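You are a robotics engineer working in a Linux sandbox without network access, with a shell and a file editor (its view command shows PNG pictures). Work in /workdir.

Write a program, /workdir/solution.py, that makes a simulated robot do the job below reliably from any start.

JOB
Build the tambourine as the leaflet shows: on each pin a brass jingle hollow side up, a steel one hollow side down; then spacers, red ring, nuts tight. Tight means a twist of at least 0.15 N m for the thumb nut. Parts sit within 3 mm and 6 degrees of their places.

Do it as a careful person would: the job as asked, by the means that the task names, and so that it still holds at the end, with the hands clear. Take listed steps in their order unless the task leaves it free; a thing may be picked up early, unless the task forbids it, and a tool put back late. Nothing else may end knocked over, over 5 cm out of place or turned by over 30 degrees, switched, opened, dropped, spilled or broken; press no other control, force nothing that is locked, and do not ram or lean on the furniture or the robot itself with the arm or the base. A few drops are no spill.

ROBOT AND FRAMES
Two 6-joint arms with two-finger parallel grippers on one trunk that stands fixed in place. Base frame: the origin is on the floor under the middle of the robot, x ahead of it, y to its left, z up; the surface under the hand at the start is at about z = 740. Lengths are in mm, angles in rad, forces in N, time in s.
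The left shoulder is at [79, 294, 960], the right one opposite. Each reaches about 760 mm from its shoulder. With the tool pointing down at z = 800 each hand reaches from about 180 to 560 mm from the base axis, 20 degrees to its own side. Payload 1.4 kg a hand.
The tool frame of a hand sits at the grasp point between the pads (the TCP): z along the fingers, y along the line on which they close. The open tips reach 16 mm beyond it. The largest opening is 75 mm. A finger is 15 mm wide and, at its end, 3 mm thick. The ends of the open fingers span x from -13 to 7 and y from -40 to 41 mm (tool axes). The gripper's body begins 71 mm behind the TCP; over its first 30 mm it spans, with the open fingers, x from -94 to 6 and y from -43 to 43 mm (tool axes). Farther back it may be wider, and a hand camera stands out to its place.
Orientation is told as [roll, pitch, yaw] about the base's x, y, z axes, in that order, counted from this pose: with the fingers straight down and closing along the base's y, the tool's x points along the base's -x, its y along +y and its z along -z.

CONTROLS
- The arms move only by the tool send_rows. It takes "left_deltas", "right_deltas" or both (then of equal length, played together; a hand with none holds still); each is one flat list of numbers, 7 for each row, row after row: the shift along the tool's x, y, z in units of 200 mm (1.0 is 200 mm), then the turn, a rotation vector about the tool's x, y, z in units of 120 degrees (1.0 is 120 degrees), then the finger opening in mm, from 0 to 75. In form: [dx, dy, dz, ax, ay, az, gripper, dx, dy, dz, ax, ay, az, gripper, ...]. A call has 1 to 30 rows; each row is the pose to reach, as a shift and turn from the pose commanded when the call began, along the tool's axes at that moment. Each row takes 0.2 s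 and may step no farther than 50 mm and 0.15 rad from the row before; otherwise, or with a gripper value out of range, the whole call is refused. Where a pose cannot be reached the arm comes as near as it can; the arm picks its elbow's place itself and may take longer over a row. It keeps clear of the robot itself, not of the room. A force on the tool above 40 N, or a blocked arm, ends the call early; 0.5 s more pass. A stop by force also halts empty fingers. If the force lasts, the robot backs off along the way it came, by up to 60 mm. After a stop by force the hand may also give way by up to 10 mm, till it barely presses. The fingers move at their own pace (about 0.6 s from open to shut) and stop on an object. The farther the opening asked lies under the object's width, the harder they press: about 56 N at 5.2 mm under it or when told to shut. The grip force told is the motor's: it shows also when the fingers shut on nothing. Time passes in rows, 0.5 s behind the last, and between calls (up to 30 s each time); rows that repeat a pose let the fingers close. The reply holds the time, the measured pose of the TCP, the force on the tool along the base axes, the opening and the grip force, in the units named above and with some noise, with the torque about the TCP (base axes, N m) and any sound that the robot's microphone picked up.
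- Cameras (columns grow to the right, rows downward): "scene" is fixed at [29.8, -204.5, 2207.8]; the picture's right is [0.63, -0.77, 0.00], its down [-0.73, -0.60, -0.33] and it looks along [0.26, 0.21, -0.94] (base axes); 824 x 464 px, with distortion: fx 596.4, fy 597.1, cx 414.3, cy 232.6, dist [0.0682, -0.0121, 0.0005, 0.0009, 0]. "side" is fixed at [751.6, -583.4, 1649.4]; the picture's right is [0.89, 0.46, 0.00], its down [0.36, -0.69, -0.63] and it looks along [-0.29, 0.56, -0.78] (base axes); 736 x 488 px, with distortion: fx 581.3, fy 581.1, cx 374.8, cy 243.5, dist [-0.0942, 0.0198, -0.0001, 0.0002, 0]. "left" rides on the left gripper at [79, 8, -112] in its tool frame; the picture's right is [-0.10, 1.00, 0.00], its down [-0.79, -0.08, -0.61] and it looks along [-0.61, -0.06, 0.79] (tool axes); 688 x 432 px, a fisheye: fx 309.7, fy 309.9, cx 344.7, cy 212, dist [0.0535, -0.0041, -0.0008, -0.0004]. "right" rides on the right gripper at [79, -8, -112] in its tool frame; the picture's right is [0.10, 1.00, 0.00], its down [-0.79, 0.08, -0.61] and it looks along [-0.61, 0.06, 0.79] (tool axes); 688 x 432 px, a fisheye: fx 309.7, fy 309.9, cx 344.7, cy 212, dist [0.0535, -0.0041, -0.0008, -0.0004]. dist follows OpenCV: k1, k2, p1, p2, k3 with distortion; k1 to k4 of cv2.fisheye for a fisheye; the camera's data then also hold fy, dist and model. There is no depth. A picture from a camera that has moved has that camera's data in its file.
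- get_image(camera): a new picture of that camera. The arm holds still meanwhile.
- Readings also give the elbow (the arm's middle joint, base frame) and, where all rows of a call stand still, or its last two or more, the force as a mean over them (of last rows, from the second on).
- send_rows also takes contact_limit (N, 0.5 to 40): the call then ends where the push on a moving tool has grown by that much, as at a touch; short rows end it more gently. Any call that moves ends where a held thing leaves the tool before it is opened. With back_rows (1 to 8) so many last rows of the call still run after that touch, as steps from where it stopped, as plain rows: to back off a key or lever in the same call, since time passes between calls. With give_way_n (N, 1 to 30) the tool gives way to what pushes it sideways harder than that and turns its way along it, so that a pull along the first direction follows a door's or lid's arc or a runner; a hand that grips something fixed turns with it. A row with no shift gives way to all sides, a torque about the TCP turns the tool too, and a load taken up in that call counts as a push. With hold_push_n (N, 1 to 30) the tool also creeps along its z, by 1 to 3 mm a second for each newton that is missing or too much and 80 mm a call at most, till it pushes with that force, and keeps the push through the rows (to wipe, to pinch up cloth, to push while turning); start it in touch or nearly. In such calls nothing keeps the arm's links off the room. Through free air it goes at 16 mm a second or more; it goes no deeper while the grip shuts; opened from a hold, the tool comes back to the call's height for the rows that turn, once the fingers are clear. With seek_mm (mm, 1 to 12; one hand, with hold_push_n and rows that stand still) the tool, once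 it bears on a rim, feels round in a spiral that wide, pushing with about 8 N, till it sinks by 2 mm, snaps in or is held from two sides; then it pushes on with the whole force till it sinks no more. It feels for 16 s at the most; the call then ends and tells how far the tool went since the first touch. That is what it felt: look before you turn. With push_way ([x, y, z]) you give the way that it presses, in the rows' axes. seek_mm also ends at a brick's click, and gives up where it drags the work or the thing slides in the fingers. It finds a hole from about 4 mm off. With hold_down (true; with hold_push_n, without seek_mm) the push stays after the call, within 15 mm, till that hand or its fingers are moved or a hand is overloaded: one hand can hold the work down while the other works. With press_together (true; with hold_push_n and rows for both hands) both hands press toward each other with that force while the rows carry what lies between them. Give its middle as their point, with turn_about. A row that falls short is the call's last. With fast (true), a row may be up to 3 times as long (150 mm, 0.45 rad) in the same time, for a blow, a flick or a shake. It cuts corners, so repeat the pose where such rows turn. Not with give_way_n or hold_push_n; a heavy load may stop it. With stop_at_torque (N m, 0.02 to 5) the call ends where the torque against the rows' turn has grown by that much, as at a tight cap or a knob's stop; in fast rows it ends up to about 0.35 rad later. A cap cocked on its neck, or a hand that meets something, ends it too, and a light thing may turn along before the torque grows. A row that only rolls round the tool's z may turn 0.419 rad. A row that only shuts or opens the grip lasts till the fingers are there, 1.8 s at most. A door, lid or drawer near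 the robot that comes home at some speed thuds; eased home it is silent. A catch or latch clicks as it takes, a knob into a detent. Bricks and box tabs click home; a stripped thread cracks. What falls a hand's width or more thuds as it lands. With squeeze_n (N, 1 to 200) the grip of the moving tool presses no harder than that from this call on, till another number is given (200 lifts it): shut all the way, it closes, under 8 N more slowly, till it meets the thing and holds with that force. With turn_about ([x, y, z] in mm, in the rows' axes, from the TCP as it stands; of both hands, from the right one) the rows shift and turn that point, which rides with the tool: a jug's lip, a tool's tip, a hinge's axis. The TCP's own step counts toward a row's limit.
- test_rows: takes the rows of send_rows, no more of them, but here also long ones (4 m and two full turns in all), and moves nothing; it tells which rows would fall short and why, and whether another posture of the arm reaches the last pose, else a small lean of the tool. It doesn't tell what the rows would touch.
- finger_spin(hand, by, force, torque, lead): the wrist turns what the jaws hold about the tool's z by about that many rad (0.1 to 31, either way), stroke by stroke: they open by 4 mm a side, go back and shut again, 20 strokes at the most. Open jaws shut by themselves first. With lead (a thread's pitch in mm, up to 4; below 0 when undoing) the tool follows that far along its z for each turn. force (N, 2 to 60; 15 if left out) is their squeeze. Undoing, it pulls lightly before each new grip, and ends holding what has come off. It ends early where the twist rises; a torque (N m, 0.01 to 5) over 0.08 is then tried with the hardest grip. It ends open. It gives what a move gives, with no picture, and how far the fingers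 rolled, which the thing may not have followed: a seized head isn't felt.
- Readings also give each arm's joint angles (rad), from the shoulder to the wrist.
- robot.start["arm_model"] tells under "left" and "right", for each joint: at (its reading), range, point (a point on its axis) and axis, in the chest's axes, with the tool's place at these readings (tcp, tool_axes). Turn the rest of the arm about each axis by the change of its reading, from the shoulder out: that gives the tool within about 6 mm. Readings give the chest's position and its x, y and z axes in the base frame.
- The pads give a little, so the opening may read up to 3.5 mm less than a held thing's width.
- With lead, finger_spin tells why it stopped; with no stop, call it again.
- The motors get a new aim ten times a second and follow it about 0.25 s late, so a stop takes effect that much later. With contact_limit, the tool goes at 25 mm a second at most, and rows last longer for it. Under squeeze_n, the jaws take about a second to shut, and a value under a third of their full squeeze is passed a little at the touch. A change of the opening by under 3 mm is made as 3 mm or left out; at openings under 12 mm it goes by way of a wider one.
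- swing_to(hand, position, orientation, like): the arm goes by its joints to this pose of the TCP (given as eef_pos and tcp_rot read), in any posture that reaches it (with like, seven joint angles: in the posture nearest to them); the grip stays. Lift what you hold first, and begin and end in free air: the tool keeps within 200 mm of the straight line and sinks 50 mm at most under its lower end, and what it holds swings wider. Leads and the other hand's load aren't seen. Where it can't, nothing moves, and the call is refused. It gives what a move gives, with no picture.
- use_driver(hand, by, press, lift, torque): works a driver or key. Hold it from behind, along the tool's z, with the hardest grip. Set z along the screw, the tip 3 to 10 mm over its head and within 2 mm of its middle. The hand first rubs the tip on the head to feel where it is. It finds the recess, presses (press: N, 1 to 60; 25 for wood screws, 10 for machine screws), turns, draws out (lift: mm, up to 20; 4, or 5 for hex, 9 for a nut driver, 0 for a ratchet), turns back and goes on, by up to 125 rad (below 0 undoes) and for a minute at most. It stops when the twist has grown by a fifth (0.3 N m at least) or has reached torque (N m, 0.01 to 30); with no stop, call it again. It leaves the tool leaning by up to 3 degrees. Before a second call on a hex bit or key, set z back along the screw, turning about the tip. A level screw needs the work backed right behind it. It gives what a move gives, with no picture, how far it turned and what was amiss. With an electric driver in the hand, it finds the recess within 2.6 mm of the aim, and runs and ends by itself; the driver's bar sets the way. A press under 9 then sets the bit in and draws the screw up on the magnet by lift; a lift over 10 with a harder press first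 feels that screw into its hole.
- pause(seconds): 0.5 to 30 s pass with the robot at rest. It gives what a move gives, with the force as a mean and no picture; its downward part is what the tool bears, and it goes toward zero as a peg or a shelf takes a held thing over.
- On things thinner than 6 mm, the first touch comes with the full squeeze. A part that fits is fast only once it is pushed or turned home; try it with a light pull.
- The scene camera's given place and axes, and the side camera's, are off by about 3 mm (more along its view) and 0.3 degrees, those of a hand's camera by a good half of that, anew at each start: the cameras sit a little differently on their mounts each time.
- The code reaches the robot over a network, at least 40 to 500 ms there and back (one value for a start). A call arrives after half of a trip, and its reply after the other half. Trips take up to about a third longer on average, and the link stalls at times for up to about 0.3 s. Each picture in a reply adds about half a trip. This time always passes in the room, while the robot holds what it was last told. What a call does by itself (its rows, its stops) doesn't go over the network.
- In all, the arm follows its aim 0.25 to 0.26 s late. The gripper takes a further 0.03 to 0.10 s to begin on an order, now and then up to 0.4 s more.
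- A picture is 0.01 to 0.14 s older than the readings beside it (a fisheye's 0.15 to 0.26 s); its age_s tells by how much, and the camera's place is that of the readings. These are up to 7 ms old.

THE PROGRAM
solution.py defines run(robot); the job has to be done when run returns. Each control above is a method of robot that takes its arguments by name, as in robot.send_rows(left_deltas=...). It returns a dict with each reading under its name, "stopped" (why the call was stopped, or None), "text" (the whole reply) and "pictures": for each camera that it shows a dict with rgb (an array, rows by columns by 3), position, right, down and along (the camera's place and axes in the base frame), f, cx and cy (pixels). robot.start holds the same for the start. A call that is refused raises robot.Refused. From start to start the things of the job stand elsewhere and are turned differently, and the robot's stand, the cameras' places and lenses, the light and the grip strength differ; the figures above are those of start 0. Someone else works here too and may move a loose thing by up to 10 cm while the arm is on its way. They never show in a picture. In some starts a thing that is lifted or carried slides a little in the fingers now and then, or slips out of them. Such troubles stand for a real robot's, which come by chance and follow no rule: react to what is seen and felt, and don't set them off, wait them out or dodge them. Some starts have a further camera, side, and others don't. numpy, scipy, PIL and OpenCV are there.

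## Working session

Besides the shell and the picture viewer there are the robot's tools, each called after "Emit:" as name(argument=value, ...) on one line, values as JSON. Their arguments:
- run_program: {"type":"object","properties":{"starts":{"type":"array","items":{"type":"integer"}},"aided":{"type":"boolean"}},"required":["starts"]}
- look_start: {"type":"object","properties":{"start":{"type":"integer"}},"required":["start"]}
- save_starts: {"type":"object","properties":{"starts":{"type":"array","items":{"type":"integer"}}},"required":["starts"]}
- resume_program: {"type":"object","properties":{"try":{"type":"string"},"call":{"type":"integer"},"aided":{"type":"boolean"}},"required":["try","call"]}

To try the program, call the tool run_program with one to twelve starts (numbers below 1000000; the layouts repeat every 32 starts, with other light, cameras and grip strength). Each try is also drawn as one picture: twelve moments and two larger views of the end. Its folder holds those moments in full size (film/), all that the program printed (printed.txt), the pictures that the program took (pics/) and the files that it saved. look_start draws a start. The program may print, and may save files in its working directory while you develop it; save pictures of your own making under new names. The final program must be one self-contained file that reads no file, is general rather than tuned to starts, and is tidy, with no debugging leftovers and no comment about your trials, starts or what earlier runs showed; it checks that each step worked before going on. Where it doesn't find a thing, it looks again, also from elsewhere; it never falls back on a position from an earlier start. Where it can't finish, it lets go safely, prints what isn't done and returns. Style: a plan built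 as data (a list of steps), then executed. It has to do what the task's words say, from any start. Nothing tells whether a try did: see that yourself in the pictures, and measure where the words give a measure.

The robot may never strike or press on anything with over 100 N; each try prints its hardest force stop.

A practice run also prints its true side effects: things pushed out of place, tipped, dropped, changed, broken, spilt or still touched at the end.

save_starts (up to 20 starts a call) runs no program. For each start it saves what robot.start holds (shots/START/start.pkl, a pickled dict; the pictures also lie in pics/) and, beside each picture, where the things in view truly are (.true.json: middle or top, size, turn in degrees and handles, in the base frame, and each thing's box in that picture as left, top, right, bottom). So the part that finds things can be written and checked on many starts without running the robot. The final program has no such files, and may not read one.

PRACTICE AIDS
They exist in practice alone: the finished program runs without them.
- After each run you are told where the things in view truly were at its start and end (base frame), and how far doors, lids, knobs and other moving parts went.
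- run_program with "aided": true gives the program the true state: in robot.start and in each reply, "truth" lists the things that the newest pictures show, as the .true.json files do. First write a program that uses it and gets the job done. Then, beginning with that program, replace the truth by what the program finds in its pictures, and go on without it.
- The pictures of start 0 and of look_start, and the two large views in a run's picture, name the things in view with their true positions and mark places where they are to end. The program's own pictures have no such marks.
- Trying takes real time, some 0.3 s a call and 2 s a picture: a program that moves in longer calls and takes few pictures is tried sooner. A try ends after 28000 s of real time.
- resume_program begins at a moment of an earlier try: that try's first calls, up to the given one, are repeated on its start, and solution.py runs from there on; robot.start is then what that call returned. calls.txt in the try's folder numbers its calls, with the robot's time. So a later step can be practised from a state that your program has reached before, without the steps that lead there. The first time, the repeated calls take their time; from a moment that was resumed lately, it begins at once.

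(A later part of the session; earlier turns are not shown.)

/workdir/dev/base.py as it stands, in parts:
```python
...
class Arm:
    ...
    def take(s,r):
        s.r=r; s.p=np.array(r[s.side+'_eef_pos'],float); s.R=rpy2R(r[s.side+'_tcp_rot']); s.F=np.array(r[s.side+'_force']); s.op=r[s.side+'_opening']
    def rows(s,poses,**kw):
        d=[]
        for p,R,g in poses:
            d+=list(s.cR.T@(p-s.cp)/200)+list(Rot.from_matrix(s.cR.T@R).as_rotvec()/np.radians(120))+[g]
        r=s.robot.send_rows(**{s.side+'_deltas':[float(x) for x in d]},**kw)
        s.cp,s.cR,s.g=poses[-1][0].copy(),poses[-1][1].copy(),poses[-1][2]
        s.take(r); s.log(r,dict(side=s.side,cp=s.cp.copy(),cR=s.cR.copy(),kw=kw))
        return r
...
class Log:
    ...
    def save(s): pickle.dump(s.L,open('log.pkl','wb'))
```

View /workdir/dev/m1.png

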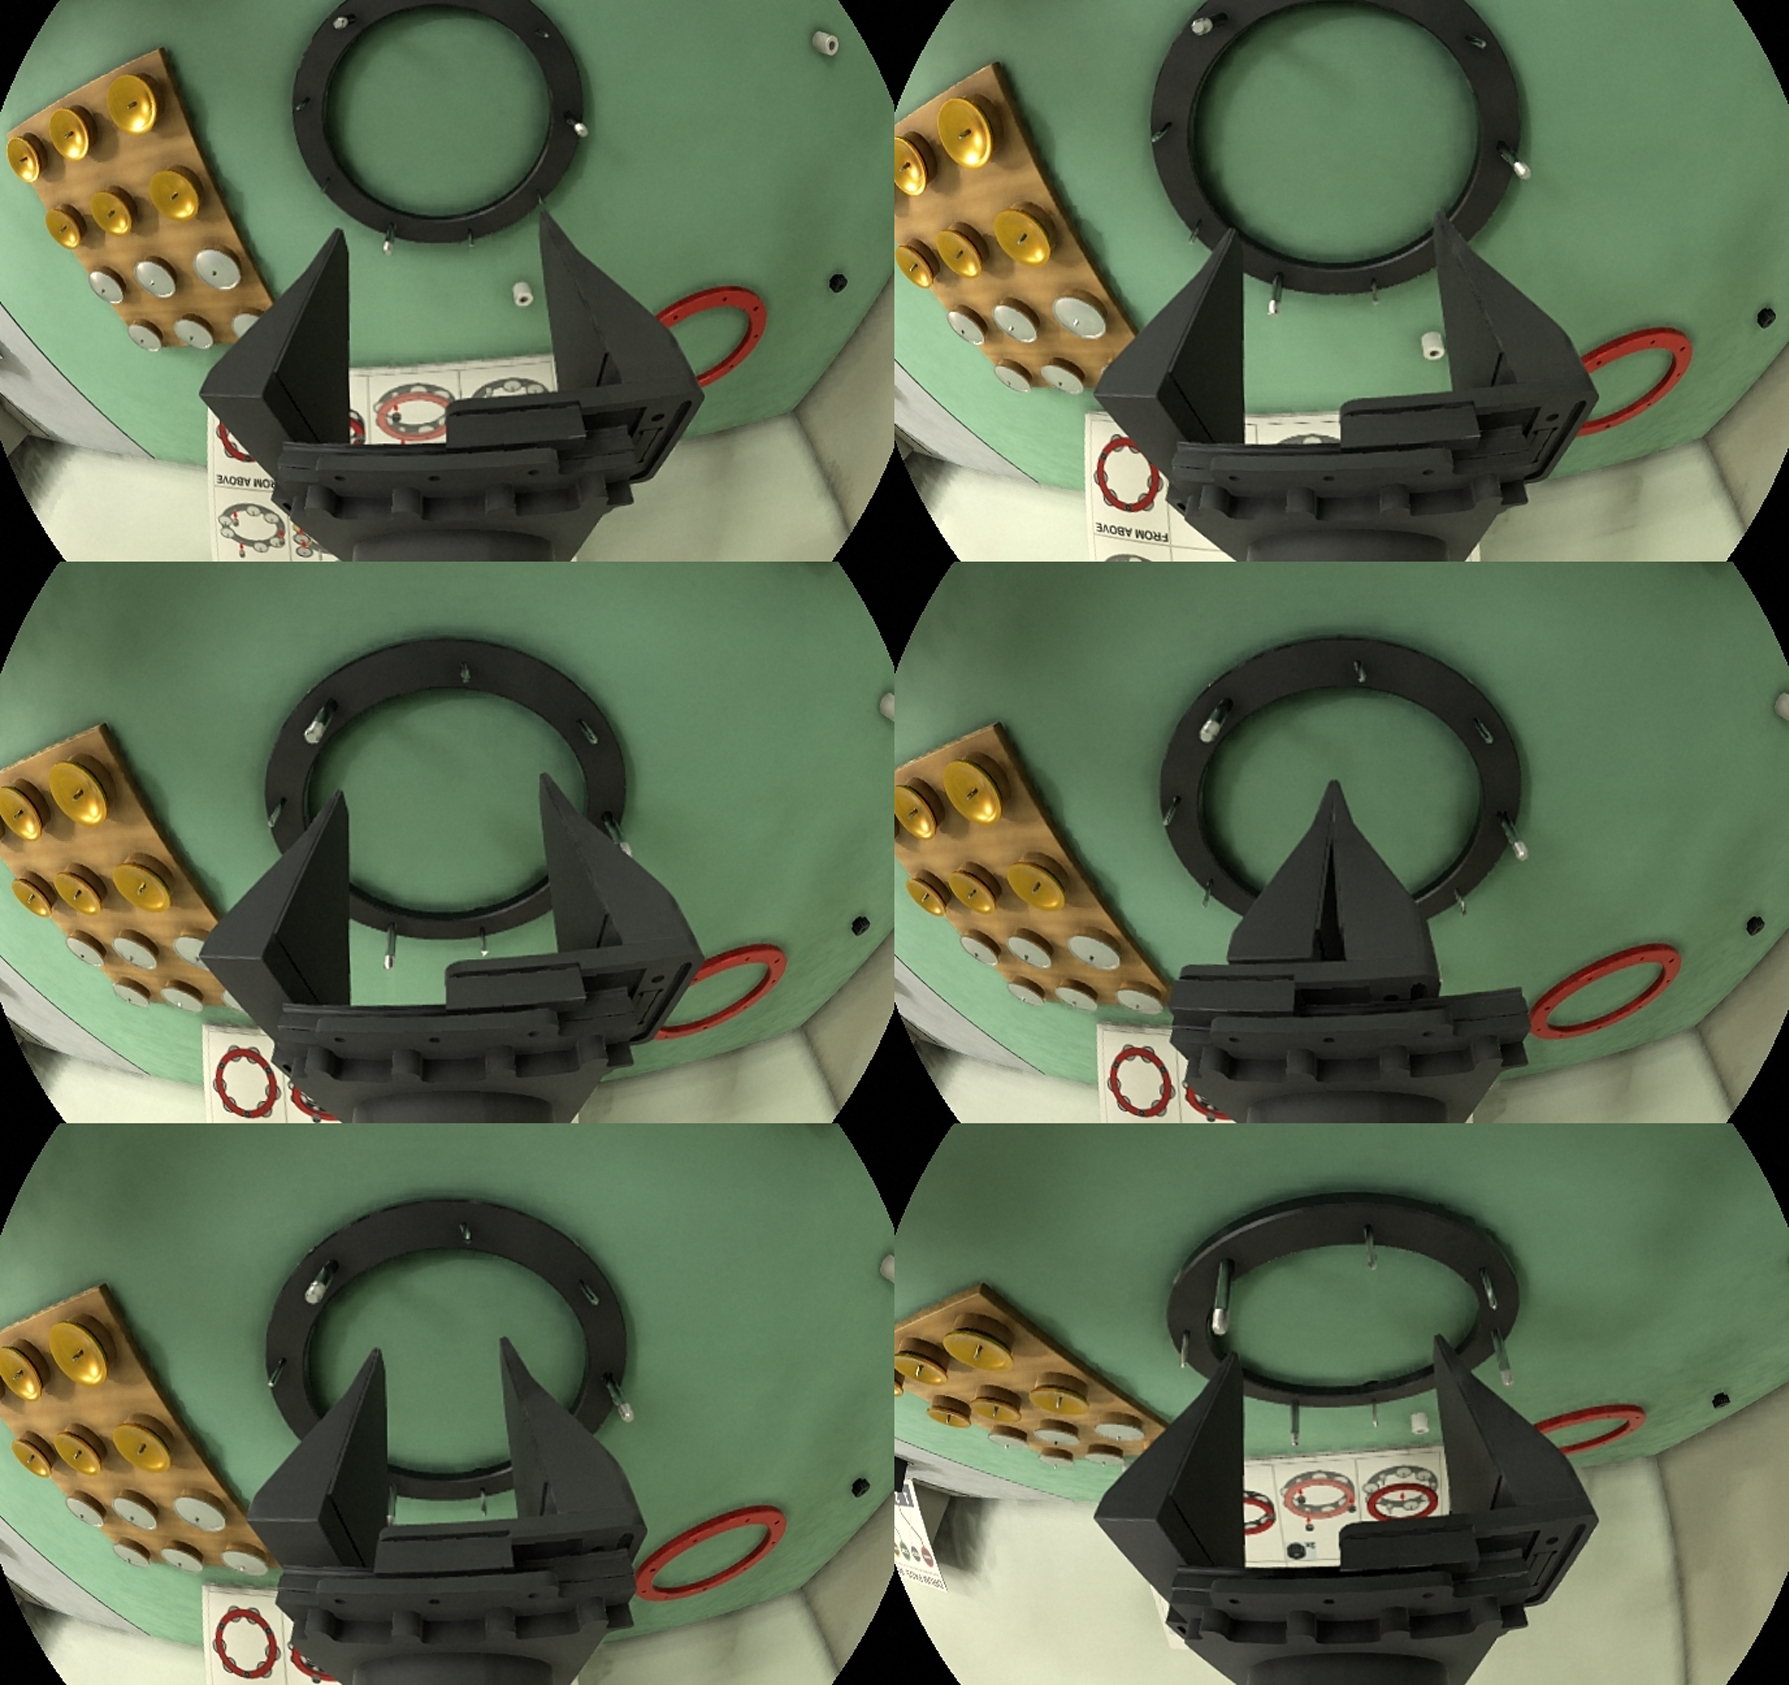

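View /workdir/dev/m2.png

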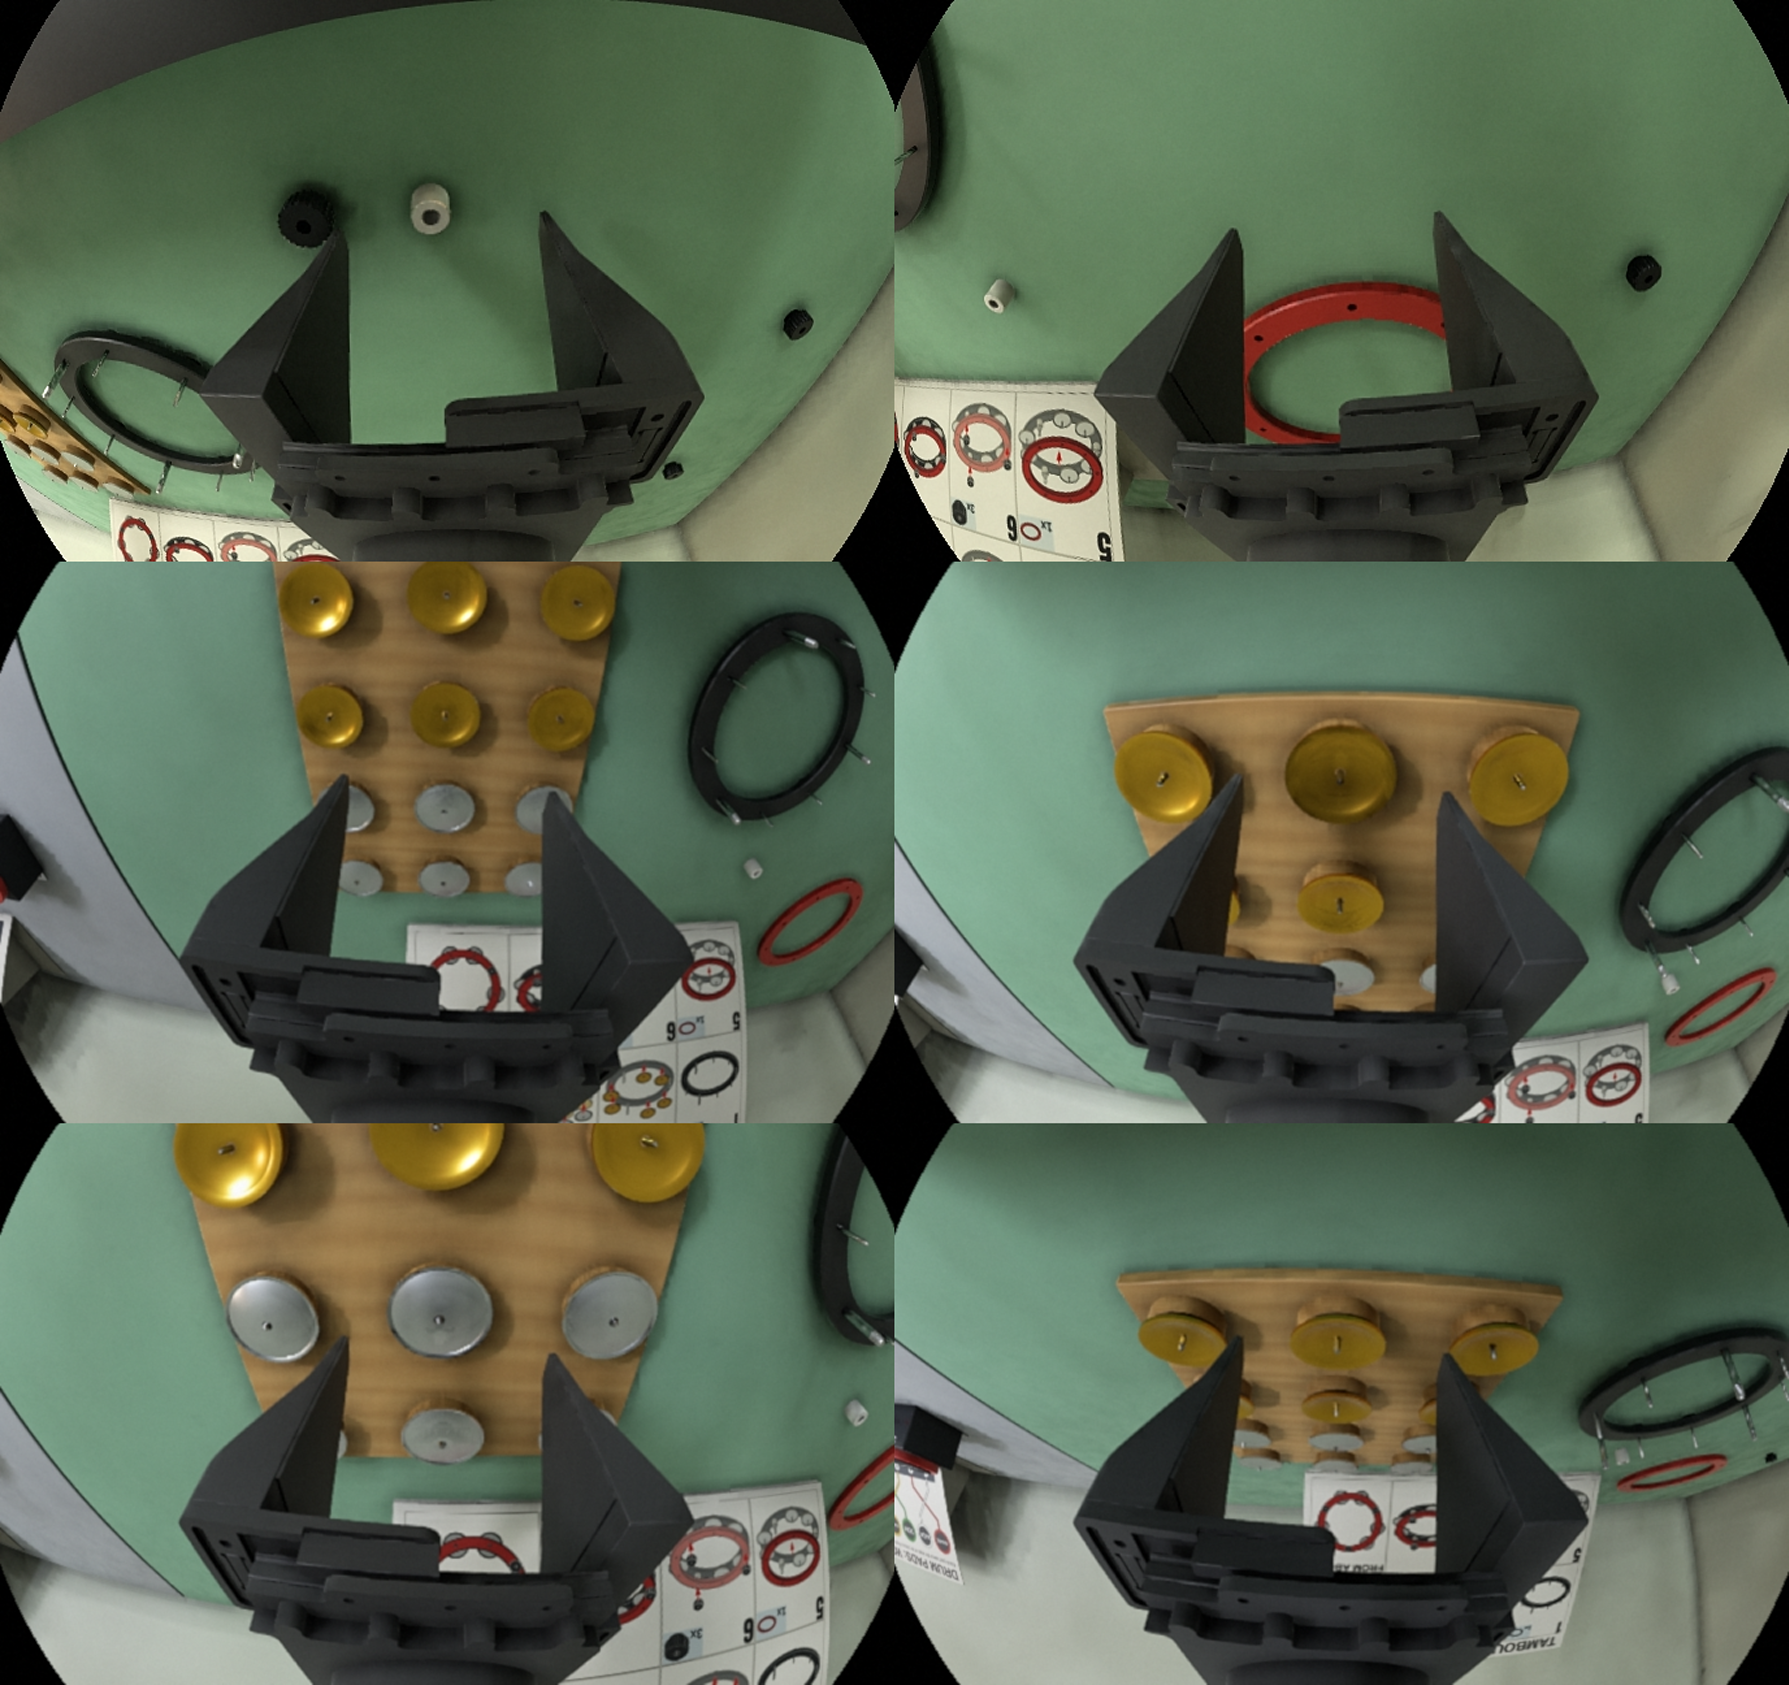

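```bash
cd /workdir; cat > dev/kin.py <<'E'
import numpy as np, pickle
from scipy.spatial.transform import Rotation as Rot
R0=np.diag([-1.,1.,-1.])
def rpy2R(r): return Rot.from_euler('xyz',r).as_matrix()@R0
def R2rpy(R): return Rot.from_matrix(R@R0).as_euler('xyz')
def rod(v):
    t=np.linalg.norm(v)
    if t<1e-12: return np.eye(3)
    k=v/t; K=np.array([[0,-k[2],k[1]],[k[2],0,-k[0]],[-k[1],k[0],0]])
    return np.eye(3)+np.sin(t)*K+(1-np.cos(t))*K@K
J=[0,1,3,4,5,6]
class Kin:
    def __init__(s,m,chest=(0,0,960)):
        s.at=np.array(m['at'])[J]; s.rng=np.array(m['range'])[J]; s.pt=np.array(m['point'])[J]+chest; s.ax=np.array(m['axis'])[J]; s.ax/=np.linalg.norm(s.ax,axis=1)[:,None]
        s.tcp=np.array(m['tcp'])+chest; s.R=Rot.from_matrix(np.array(m['tool_axes']).T).as_matrix()
    def fk(s,q,jac=False):
        R=np.eye(3); t=np.zeros(3); A=[];P=[]
        for i in range(6):
            A.append(R@s.ax[i]); P.append(R@s.pt[i]+t)
            Ri=rod(s.ax[i]*(q[i]-s.at[i])); t=t+R@(s.pt[i]-Ri@s.pt[i]); R=R@Ri
        p=R@s.tcp+t; Rt=R@s.R
        if not jac: return p,Rt
        A=np.array(A);P=np.array(P)
        return p,Rt,np.vstack([np.cross(A,p-P).T,A.T])
    def ik(s,p,R,q0,it=60):
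        q=np.array(q0,float); W=np.array([1,1,1,200,200,200.])
        for _ in range(it):
            pp,RR,Jm=s.fk(q,True)
            e=np.r_[p-pp,Rot.from_matrix(R@RR.T).as_rotvec()]*W
            if np.linalg.norm(e)<0.01: break
            Jw=Jm*W[:,None]
            d=np.linalg.solve(Jw.T@Jw+25*np.eye(6),Jw.T@e)
            d*=min(1,0.3/np.abs(d).max())
            q=np.clip(q+d,s.rng[:,0],s.rng[:,1])
        return q,np.linalg.norm(e)
E
python3 - <<'E'
import sys; sys.path.insert(0,'dev')
from kin import *
d=pickle.load(open('shots/0/start.pkl','rb'))
K={s:Kin(d['arm_model'][s]) for s in ('left','right')}
L=pickle.load(open('runs/003_start0/log.pkl','rb'))
np.set_printoptions(precision=3,suppress=True,linewidth=200)
for r in L:
    if 'side' not in r['extra']: continue
    s=r['extra']['side']; q=np.array(r[s+'_joint angles'])[J]; p,R=K[s].fk(q)
    qc,e=K[s].ik(r['extra']['cp'],r['extra']['cR'],q)
    print(s,q,'fkerr',p-r[s+'_eef_pos'],R2rpy(R)-r[s+'_tcp_rot'],'dq',(qc-q)*1000,round(e,1))
k=K['right']
for z in (765,800,850,900):
  for pitch in (0,-10,-20,-30,-40,-50,-60):
    q=k.at.copy(); q[0]=0;q[5]=0; rr=[]
    for x in range(400,900,5):
        q2,e=k.ik(np.array([x,-300,z]),rpy2R([0,np.radians(pitch),0]),q)
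        if e<0.5: rr.append(x-60); q=q2; ql=q2
    q=k.at.copy(); q[0]=0;q[5]=0
    for x in range(400,100,-5):
        q2,e=k.ik(np.array([x,-300,z]),rpy2R([0,np.radians(pitch),0]),q)
        if e<0.5: rr.append(x-60); q=q2; qs=q2
    print(z,pitch,min(rr),max(rr),ql,qs)
E
```

```text
left [0.457 0.625 1.314 1.206 1.567 0.45 ] fkerr [ 0.184 -0.382  0.253] [-0. -0.  0.] dq [  2.519  17.158 -21.301   0.817   3.873   9.503] 0.0
left [0.457 0.7   1.459 0.977 1.567 0.452] fkerr [ 0.218 -0.251  0.406] [-0.001 -0.001  0.001] dq [ 2.519 12.565  2.227 -9.118  3.873  7.503] 0.0
left [0.511 0.607 1.738 0.82  1.567 0.506] fkerr [-0.087 -0.309 -0.05 ] [-0.001  0.     0.   ] dq [  6.256 -24.345   9.692  -8.674   3.873  11.24 ] 0.0
left [0.51  0.606 1.738 0.82  1.567 0.506] fkerr [ 0.232 -0.094  0.273] [ 0.    -0.001  0.   ] dq [  7.256 -23.345   9.692  -8.674   3.873  11.24 ] 0.0
left [0.51  0.606 1.738 0.82  1.567 0.506] fkerr [0.332 0.006 0.173] [ 0.    -0.001  0.   ] dq [  7.256 -23.345   9.692  -8.674   3.873  11.24 ] 0.0
left [0.684 0.262 2.3   0.204 1.864 0.616] fkerr [ 0.103 -0.047  0.073] [-0.001 -0.001  0.   ] dq [  8.794 -19.384  13.701 -16.609  18.044  13.516] 0.0
left [0.548 0.449 1.791 0.894 1.585 0.557] fkerr [-0.3    0.632 -0.134] [0.001 0.002 0.   ] dq [ -3.795  14.61  -10.429   3.492 -14.126 -12.811] 0.0
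left [-0.218  0.024  2.354  0.777  1.587 -0.204] fkerr [0.272 0.207 0.243] [ 0.001 -0.001  0.002] dq [ -9.523 -19.577  11.403  -5.142 -16.131 -23.539] 0.0
left [-0.22   0.216  2.485  0.44   1.587 -0.213] fkerr [0.376 0.387 0.239] [ 0.002 -0.001  0.   ] dq [ -7.523   5.088   3.18   -7.583 -16.132 -14.539] 0.0
left [-0.222  0.012  2.374  0.763  1.587 -0.216] fkerr [-0.498  0.056  0.036] [0.    0.002 0.001] dq [ -5.523  -7.577  -8.597   8.858 -16.132 -11.539] 0.0
left [-0.168  1.278  0.314  1.522  1.585 -0.171] fkerr [-0.031 -0.151  0.067] [ 0.001  0.    -0.   ] dq [  16.903   14.78    20.91  -126.032  -13.914   18.851] 49.6
left [-0.166  1.196  0.693  1.239  1.583 -0.171] fkerr [-0.128 -0.186 -0.421] [0.    0.001 0.   ] dq [  14.87   320.752 -600.     264.27   -12.036   19.042] 53.9
left [-0.283  0.215  1.721  1.189  1.581 -0.279] fkerr [-0.099 -0.053  0.275] [-0.002 -0.001  0.001] dq [  28.223  276.382 -391.428  131.726  -10.132   24.207] 0.0
right [0.302 0.525 1.473 1.148 1.567 0.291] fkerr [-0.355  0.287  0.054] [0.    0.    0.002] dq [ 0.924  9.453 -9.633 -4.277  3.67  11.808] 0.0
right [0.351 0.517 1.96  0.689 1.567 0.344] fkerr [ 0.021  0.072 -0.463] [-0.001  0.    -0.   ] dq [  3.742 -25.688   8.51   -7.279   3.67   10.626] 0.0
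right [0.25  1.    1.035 1.086 1.567 0.258] fkerr [-0.423 -0.089  0.102] [-0.     0.002  0.001] dq [ -4.489  37.63  -46.458  29.366   3.669 -12.604] 0.0
right [0.305 0.628 1.621 0.906 1.567 0.297] fkerr [ 0.342 -0.174  0.441] [ 0.002 -0.002 -0.001] dq [ -2.076 -10.224   0.959  -4.191   3.67    5.808] 0.0
right [0.524 0.08  2.566 0.077 1.803 0.457] fkerr [-0.107 -0.133 -0.143] [0.    0.001 0.001] dq [  58.01   -62.085  126.549 -165.153   83.247   40.412] 0.0
right [0.007 0.208 1.709 1.297 1.578 0.016] fkerr [ 0.134  0.221 -0.104] [-0.    -0.001  0.002] dq [  -6.942 -154.968  181.263  -98.751   -7.33   -16.058] 0.0
765 0 50 490 [ 0.     1.449  0.309  1.383  1.571 -0.   ] [ 0.    -0.249  3.047  0.343  1.571 -0.   ]
765 -10 90 530 [ 0.     1.382  0.43   1.155  1.571 -0.   ] [ 0.    -0.302  3.046  0.223  1.571 -0.   ]
765 -20 135 575 [ 0.     1.46   0.285  1.047  1.571 -0.   ] [ 0.    -0.253  3.045  0.001  1.571 -0.   ]
765 -30 180 615 [ 0.     1.413  0.424  0.781  1.571 -0.   ] [ 0.    -0.123  3.052 -0.31   1.571 -0.   ]
765 -40 225 655 [ 0.     1.455  0.408  0.58   1.571 -0.   ] [ 0.     0.097  3.05  -0.703  1.571 -0.   ]
765 -50 265 690 [ 0.     1.495  0.422  0.352  1.571 -0.   ] [ 0.     0.378  3.036 -1.145  1.571 -0.   ]
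765 -60 310 720 [ 0.     1.575  0.377  0.142  1.571 -0.   ] [ 0.     0.658  2.954 -1.517  1.571 -0.   ]
800 0 45 485 [ 0.     1.354  0.364  1.424  1.571 -0.   ] [ 0.    -0.547  2.971  0.718  1.571 -0.   ]
800 -10 45 525 [ 0.     1.305  0.446  1.216  1.571 -0.   ] [ 0.    -0.963  3.04   0.89   1.571  0.   ]
800 -20 90 570 [ 0.     1.359  0.35   1.083  1.571 -0.   ] [ 0.    -0.924  3.05   0.667  1.571 -0.   ]
800 -30 150 610 [ 0.     1.319  0.475  0.824  1.571 -0.   ] [ 0.    -0.671  3.054  0.235  1.571 -0.   ]
800 -40 210 655 [ 0.     1.47   0.24   0.732  1.571 -0.   ] [ 0.    -0.347  3.047 -0.256  1.571 -0.   ]
800 -50 260 690 [ 0.     1.444  0.388  0.437  1.571 -0.   ] [ 0.    -0.022  3.039 -0.748  1.571 -0.   ]
800 -60 295 720 [ 0.     1.478  0.437  0.179  1.571 -0.   ] [ 0.     0.321  3.039 -1.265  1.571 -0.   ]
850 0 45 470 [ 0.     1.172  0.529  1.441  1.571 -0.   ] [ 0.    -0.718  2.804  1.056  1.571 -0.   ]
850 -10 45 515 [ 0.     1.224  0.41   1.334  1.571 -0.   ] [ 0.    -1.025  2.846  1.145  1.571  0.   ]
850 -20 45 560 [ 0.     1.282  0.307  1.204  1.571 -0.   ] [ 0.    -1.348  2.867  1.273  1.571  0.   ]
850 -30 65 605 [ 0.     1.337  0.24   1.04   1.571 -0.   ] [ 0.    -1.534  2.891  1.261  1.571  0.   ]
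850 -40 115 645 [ 0.     1.288  0.408  0.747  1.571 -0.   ] [ 0.    -1.503  2.972  0.975  1.571  0.   ]
850 -50 210 685 [ 0.     1.352  0.377  0.54   1.571 -0.   ] [ 0.    -0.859  3.052  0.075  1.571 -0.   ]
850 -60 280 720 [ 0.     1.447  0.301  0.346  1.571 -0.   ] [ 0.    -0.278  3.041 -0.669  1.571 -0.   ]
900 0 45 450 [ 0.     1.023  0.617  1.501  1.571 -0.   ] [ 0.    -0.766  2.616  1.291  1.571 -0.   ]
900 -10 45 500 [ 0.     1.157  0.339  1.471  1.571 -0.   ] [ 0.    -1.     2.645  1.322  1.571  0.   ]
900 -20 45 545 [ 0.     1.213  0.24   1.338  1.571 -0.   ] [ 0.    -1.239  2.664  1.367  1.571  0.   ]
900 -30 45 590 [ 0.     1.235  0.24   1.142  1.571 -0.   ] [ 0.001 -1.478  2.673  1.424  1.571  0.001]
900 -40 85 630 [ 0.     1.148  0.487  0.808  1.571 -0.   ] [ 0.    -1.534  2.743  1.234  1.571  0.   ]
900 -50 135 675 [ 0.     1.26   0.362  0.647  1.571 -0.   ] [ 0.    -1.532  2.856  0.945  1.571  0.   ]
900 -60 180 710 [ 0.     1.273  0.456  0.366  1.571 -0.   ] [ 0.    -1.52   2.987  0.627  1.571 -0.   ]
```

```bash
cd /workdir; cat > dev/e2.py <<'E'
def run(robot):
    log=Log(); A=Arm(robot,'right',log); K=Kin(robot.start['arm_model']['right'])
    np.set_printoptions(precision=1,suppress=True,linewidth=200)
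    p=np.array([450,-50,850.]); rp=[0,-0.6,0.55]
    r=robot.swing_to(hand='right',position=list(p),orientation=rp); print(r['text']); A.take(r); A.cp=p.copy(); A.cR=rpy2R(rp)
    q0,e=K.ik(p,rpy2R(rp),np.array(r['right_joint angles'])[J]); print(q0,e)
    def goq(qs,tag):
        P=[(*K.fk(q),75.) for q in qs]
        r=A.rows(P); q=np.array(r['right_joint angles'])[J]
        qm,_=K.ik(A.p,A.R,q)
        print(tag,'cmd',(qs[-1]-q0)*1000,'q',(q-q0)*1000,'dp',A.p-p,'F',A.F,r['clock'])
    for s in (1,-1):
        seq=[5,10,15,20,25,30,35,40,42,44,46] if s==1 else [40,30,20,15,10,5,0,-5,-10,-12,-14,-16]
        for a in seq:
            goq([q0+a/1000*np.array([1,1,-1,1,1,1])],'stair')
    r=robot.pause(seconds=5); A.take(r); print('pause',A.p-p)
    for k in range(3):
        amps=[0.04*(0.8**i)*(-1)**i for i in range(12)]
        goq([q0+a*np.array([1,1,-1,1,1,1])*(-1)**k for a in amps]+[q0],'dither')
    for k in range(3):
        amps=[0.035*(1-i/8)*(-1)**i for i in range(8)]
        goq([q0+a*np.array([1,1,-1,1,1,1])*(-1)**k for a in amps for _ in range(2)]+[q0],'dither2')
    for j in range(6):
        for a in (50,0,-50,0):
            q=q0.copy(); q[j]+=a/1000
            goq([q],'j%d'%j)
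    log.save()
E
cat dev/base.py dev/kin.py dev/e2.py > solution.py
```

```text
(no output)
```

Emit:
run_program(starts=[1,2])

```text
start 1: the program ran to its end; ended at 67 s after 55 calls; force stops 0; side effects: none; picture: runs/004_start1/film.png
truly, at the start (base frame, mm): pin ring middle [561.0, -21.0, 763.0], turned -10.0 degrees; top ring middle [519.0, 276.0, 745.0], turned 81.0 degrees; brass jingle middle [423.0, -196.0, 761.0], turned -93.0 degrees; steel jingle middle [579.0, -205.0, 761.0], turned -93.0 degrees; brass jingle middle [418.0, -274.0, 761.0], turned -93.0 degrees; steel jingle middle [574.0, -283.0, 761.0], turned -93.0 degrees; brass jingle middle [414.0, -352.0, 761.0], turned -93.0 degrees; steel jingle middle [569.0, -361.0, 761.0], turned -93.0 degrees; brass jingle middle [501.0, -201.0, 761.0], turned -93.0 degrees; steel jingle middle [656.0, -210.0, 761.0], turned -93.0 degrees; brass jingle middle [496.0, -278.0, 761.0], turned -93.0 degrees; steel jingle middle [652.0, -288.0, 761.0], turned -93.0 degrees; brass jingle middle [491.0, -356.0, 761.0], turned -93.0 degrees; steel jingle middle [647.0, -365.0, 761.0], turned -93.0 degrees; spacer middle [284.0, -81.0, 748.0], turned 76.0 degrees; spacer middle [417.0, 76.0, 748.0], turned 139.0 degrees
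truly, at the end (base frame, mm): pin ring middle [561.0, -21.0, 763.0], turned -10.0 degrees; top ring middle [519.0, 276.0, 745.0], turned 81.0 degrees; brass jingle middle [423.0, -196.0, 761.0], turned -93.0 degrees; steel jingle middle [579.0, -205.0, 761.0], turned -93.0 degrees; brass jingle middle [418.0, -274.0, 761.0], turned -93.0 degrees; steel jingle middle [574.0, -283.0, 761.0], turned -93.0 degrees; brass jingle middle [414.0, -352.0, 761.0], turned -93.0 degrees; steel jingle middle [569.0, -361.0, 761.0], turned -93.0 degrees; brass jingle middle [501.0, -201.0, 761.0], turned -93.0 degrees; steel jingle middle [656.0, -210.0, 761.0], turned -93.0 degrees; brass jingle middle [496.0, -278.0, 761.0], turned -93.0 degrees; steel jingle middle [652.0, -288.0, 761.0], turned -93.0 degrees; brass jingle middle [491.0, -356.0, 761.0], turned -93.0 degrees; steel jingle middle [647.0, -365.0, 761.0], turned -93.0 degrees; spacer middle [284.0, -81.0, 748.0], turned 76.0 degrees; spacer middle [417.0, 76.0, 748.0], turned 139.0 degrees

j0 cmd [-50.   0.   0.   0.   0.   0.] q [-48.9   4.9   3.1   0.3  -0.8   0.1] dp [ 10.6 -19.8  -2.5] F [ 1.2 -0.5  0. ] 49.6
j0 cmd [0. 0. 0. 0. 0. 0.] q [-1.9  2.9  3.1  0.3 -0.8  0.1] dp [-0.6 -1.2 -2. ] F [0.6 0.8 0.5] 50.4
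j1 cmd [ 0. 50.  0.  0.  0.  0.] q [-0.9 32.9  1.1  0.3 -0.8 -1.9] dp [ -3.9  -2.7 -15.1] F [-1.4 -0.9  0.5] 51.2
j1 cmd [0. 0. 0. 0. 0. 0.] q [-0.9 28.9  3.1  0.3 -0.8 -1.9] dp [ -3.5  -2.7 -13.4] F [1.4 0.8 0.1] 52.0
j1 cmd [  0. -50.   0.   0.   0.   0.] q [ -0.9 -28.1   1.1  -1.7  -0.8  -1.9] dp [ 2.4  0.8 11.9] F [ 1.   0.9 -0.1] 52.8
j1 cmd [0. 0. 0. 0. 0. 0.] q [ -1.9 -19.1   1.1   0.3  -0.8  -1.9] dp [ 1.8 -0.1  8.2] F [-0.7 -0.7  0.4] 53.5
j2 cmd [ 0.  0. 50.  0.  0.  0.] q [ -1.9 -18.1  43.1   0.3  -0.8  -1.9] dp [-10.1  -8.1  -5.3] F [ 1.1 -0.1  1.1] 54.5
j2 cmd [0. 0. 0. 0. 0. 0.] q [ -0.9 -16.1   6.1   0.3  -0.8  -1.9] dp [-0.2 -0.8  4.8] F [-2.3 -0.5  0.3] 55.3
j2 cmd [  0.   0. -50.   0.   0.   0.] q [ -1.9 -14.1 -42.9   0.3  -0.8   0.1] dp [13.5  7.9 20.6] F [-1.8 -0.8  0.3] 56.1
j2 cmd [0. 0. 0. 0. 0. 0.] q [ -0.9 -14.1  -3.9   0.3  -0.8  -1.9] dp [2.8 1.7 8.2] F [0.6 0.5 2.1] 57.0
j3 cmd [ 0.  0.  0. 50.  0.  0.] q [ -1.9 -14.1  -5.9  35.3  -0.8  -1.9] dp [-3.6 -3.1  4.6] F [-1.1 -0.5  0. ] 57.8
j3 cmd [0. 0. 0. 0. 0. 0.] q [ -1.9 -14.1  -3.9  26.3  -0.8  -1.9] dp [-2.1 -1.9  5.4] F [-0.4 -0.5  0.6] 58.6
j3 cmd [  0.   0.   0. -50.   0.   0.] q [ -1.9 -14.1  -3.9 -23.7  -0.8   0.1] dp [ 7.1  4.1 10.4] F [-1.   0.7 -0.1] 59.4
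j3 cmd [0. 0. 0. 0. 0. 0.] q [ -0.9 -14.1  -3.9 -18.7  -0.8  -1.9] dp [ 6.  4. 10.] F [-0.4 -0.5  0.8] 60.2
j4 cmd [ 0.  0.  0.  0. 50.  0.] q [ -0.9 -14.1  -3.9 -13.7  29.2  -1.9] dp [ 7.8 -1.2  9.5] F [-1.1 -0.3  0.2] 61.0
j4 cmd [0. 0. 0. 0. 0. 0.] q [ -0.9 -14.1  -3.9 -11.7  16.2   0.1] dp [6.3 0.6 9.2] F [ 0.2 -0.4  0.7] 61.8
j4 cmd [  0.   0.   0.   0. -50.   0.] q [  1.1 -14.1  -3.9 -11.7 -30.8  -1.9] dp [2.1 7.5 9.1] F [0.6 0.  0.6] 62.7
j4 cmd [0. 0. 0. 0. 0. 0.] q [ -1.9 -14.1  -3.9  -9.7 -19.8  -1.9] dp [3.2 5.1 8.9] F [-0.3 -0.9  1. ] 63.5
j5 cmd [ 0.  0.  0.  0.  0. 50.] q [ -0.9 -14.1  -3.9  -9.7  -9.8  32.1] dp [2.9 5.5 8.8] F [-0.2 -0.5  0.5] 64.3
j5 cmd [0. 0. 0. 0. 0. 0.] q [ -0.9 -14.1  -3.9  -9.7  -7.8  14.1] dp [3.5 4.2 8.9] F [-0.7  0.1  0.5] 65.1
j5 cmd [  0.   0.   0.   0.   0. -50.] q [ -0.9 -14.1  -3.9  -9.7  -9.8 -34.9] dp [4.6 2.5 8.8] F [ 0.7 -0.6  0.5] 65.9
j5 cmd [0. 0. 0. 0. 0. 0.] q [ -0.9 -14.1  -3.9  -9.7  -7.8 -16.9] dp [4.2 3.  8.6] F [-1.2 -0.6  0.5] 66.7

start 2: the program ran to its end; ended at 67 s after 55 calls; force stops 0; side effects: none; picture: runs/004_start2/film.png
truly, at the start (base frame, mm): pin ring middle [494.0, 112.0, 763.0], turned -9.0 degrees; top ring middle [581.0, 373.0, 745.0], turned -96.0 degrees; brass jingle middle [369.0, -65.0, 761.0], turned -102.0 degrees; steel jingle middle [521.0, -98.0, 761.0], turned -102.0 degrees; brass jingle middle [352.0, -141.0, 761.0], turned -102.0 degrees; steel jingle middle [504.0, -174.0, 761.0], turned -102.0 degrees; brass jingle middle [335.0, -217.0, 761.0], turned -102.0 degrees; steel jingle middle [488.0, -250.0, 761.0], turned -102.0 degrees; brass jingle middle [445.0, -81.0, 761.0], turned -102.0 degrees; steel jingle middle [597.0, -115.0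, 761.0], turned -102.0 degrees; brass jingle middle [428.0, -158.0, 761.0], turned -102.0 degrees; steel jingle middle [581.0, -191.0, 761.0], turned -102.0 degrees; brass jingle middle [412.0, -234.0, 761.0], turned -102.0 degrees; steel jingle middle [564.0, -267.0, 761.0], turned -102.0 degrees; spacer middle [640.0, 123.0, 748.0], turned 95.0 degrees; spacer middle [302.0, 196.0, 748.0], turned -15.0 degrees
truly, at the end (base frame, mm): pin ring middle [494.0, 112.0, 763.0], turned -9.0 degrees; top ring middle [581.0, 373.0, 745.0], turned -96.0 degrees; brass jingle middle [369.0, -65.0, 761.0], turned -102.0 degrees; steel jingle middle [521.0, -98.0, 761.0], turned -102.0 degrees; brass jingle middle [352.0, -141.0, 761.0], turned -102.0 degrees; steel jingle middle [504.0, -174.0, 761.0], turned -102.0 degrees; brass jingle middle [335.0, -217.0, 761.0], turned -102.0 degrees; steel jingle middle [488.0, -250.0, 761.0], turned -102.0 degrees; brass jingle middle [445.0, -81.0, 761.0], turned -102.0 degrees; steel jingle middle [597.0, -115.0, 761.0], turned -102.0 degrees; brass jingle middle [428.0, -158.0, 761.0], turned -102.0 degrees; steel jingle middle [581.0, -191.0, 761.0], turned -102.0 degrees; brass jingle middle [412.0, -234.0, 761.0], turned -102.0 degrees; steel jingle middle [564.0, -267.0, 761.0], turned -102.0 degrees; spacer middle [640.0, 123.0, 748.0], turned 95.0 degrees; spacer middle [302.0, 196.0, 748.0], turned -15.0 degrees
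-50.   0.   0.   0.   0.   0.] q [-47.9   3.    5.1   0.1  -0.8   2.1] dp [  9.9 -19.4  -2.9] F [ 0.4 -0.8 -0.6] 49.6
j0 cmd [0. 0. 0. 0. 0. 0.] q [-3.9  3.   5.1  0.1 -0.8  2.1] dp [-0.7 -2.2 -2.6] F [-0.5  0.4 -0.1] 50.4
j1 cmd [ 0. 50.  0.  0.  0.  0.] q [-3.9 31.   5.1  0.1  1.2  2.1] dp [ -3.6  -3.8 -15.1] F [-1.4 -1.2  0.1] 51.2
j1 cmd [0. 0. 0. 0. 0. 0.] q [-3.9 26.   5.1  0.1 -0.8  2.1] dp [ -3.1  -3.5 -12.6] F [ 0.7  0.3 -1.8] 52.0
j1 cmd [  0. -50.   0.   0.   0.   0.] q [ -1.9 -26.    5.1  -1.9   1.2   2.1] dp [ 2.1 -0.2 10.7] F [ 0.5 -0.5 -0.3] 52.8
j1 cmd [0. 0. 0. 0. 0. 0.] q [ -1.9 -14.    3.1   0.1  -0.8   2.1] dp [ 0.8 -0.4  5.3] F [-1.8 -2.  -0.2] 53.6
j2 cmd [ 0.  0. 50.  0.  0.  0.] q [ -1.9 -13.   36.1   0.1   1.2   2.1] dp [-8.9 -7.1 -5.9] F [-0.3 -0.1  0.7] 54.4
j2 cmd [0. 0. 0. 0. 0. 0.] q [ -1.9 -13.    5.1   0.1   1.2   2.1] dp [ 0.2 -0.8  3.7] F [-1.2 -0.9 -0.4] 55.4
j2 cmd [  0.   0. -50.   0.   0.   0.] q [ -3.9 -11.  -49.9   0.1  -0.8   2.1] dp [15.8  8.2 21.7] F [-0.8 -1.  -0.1] 56.4
j2 cmd [0. 0. 0. 0. 0. 0.] q [ -3.9 -13.  -15.9   0.1  -0.8   2.1] dp [ 6.1  2.6 10.4] F [-0.4 -0.1  0.7] 57.2
j3 cmd [ 0.  0.  0. 50.  0.  0.] q [ -1.9 -13.  -10.9  25.1   1.2   2.1] dp [ 0.3 -1.2  6.5] F [ 1.  -0.2  0.5] 58.0
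j3 cmd [0. 0. 0. 0. 0. 0.] q [ -3.9 -13.  -10.9  25.1  -0.8   2.1] dp [ 0.3 -1.7  6.3] F [-0.1 -0.3  0.3] 58.8
j3 cmd [  0.   0.   0. -50.   0.   0.] q [ -1.9 -13.  -10.9 -25.9  -0.8   2.1] dp [ 9.3  4.6 11.5] F [0.4 0.4 0.7] 59.6
j3 cmd [0. 0. 0. 0. 0. 0.] q [ -1.9 -13.   -7.9 -18.9  -0.8   2.1] dp [7.2 3.4 9.9] F [ 0.1 -0.1  0.9] 60.4
j4 cmd [ 0.  0.  0.  0. 50.  0.] q [ -1.9 -11.   -7.9  -8.9  34.2   2.1] dp [ 8.7 -2.6  8.7] F [-0.5 -0.3  0.8] 61.2
j4 cmd [0. 0. 0. 0. 0. 0.] q [ -1.9 -13.   -7.9  -8.9  15.2   2.1] dp [7.  0.2 8.9] F [-0.6 -0.5  0.5] 62.0
j4 cmd [  0.   0.   0.   0. -50.   0.] q [ -1.9 -11.   -7.9  -6.9 -30.8   2.1] dp [2.3 6.6 8.4] F [-0.8 -0.3  0.5] 62.9
j4 cmd [0. 0. 0. 0. 0. 0.] q [ -1.9 -11.   -7.9  -6.9 -16.8   2.1] dp [3.6 4.1 8.2] F [-1.  -1.3  0.7] 63.6
j5 cmd [ 0.  0.  0.  0.  0. 50.] q [ -3.9 -11.   -7.9  -6.9  -9.8  35.1] dp [3.5 4.3 8.1] F [ 0.7 -0.5  0.9] 64.5
j5 cmd [0. 0. 0. 0. 0. 0.] q [ -3.9 -11.   -7.9  -4.9  -9.8  16.1] dp [3.9 3.6 8.1] F [-0.5 -0.1  1. ] 65.2
j5 cmd [  0.   0.   0.   0.   0. -50.] q [ -3.9 -11.   -7.9  -4.9  -9.8 -30.9] dp [5.1 1.8 8.2] F [-0.1  0.1  0.4] 66.0
j5 cmd [0. 0. 0. 0. 0. 0.] q [ -1.9 -11.   -7.9  -6.9  -5.8 -13.9] dp [4.4 2.4 8.1] F [-0.1 -0.7  0.9] 66.8
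```

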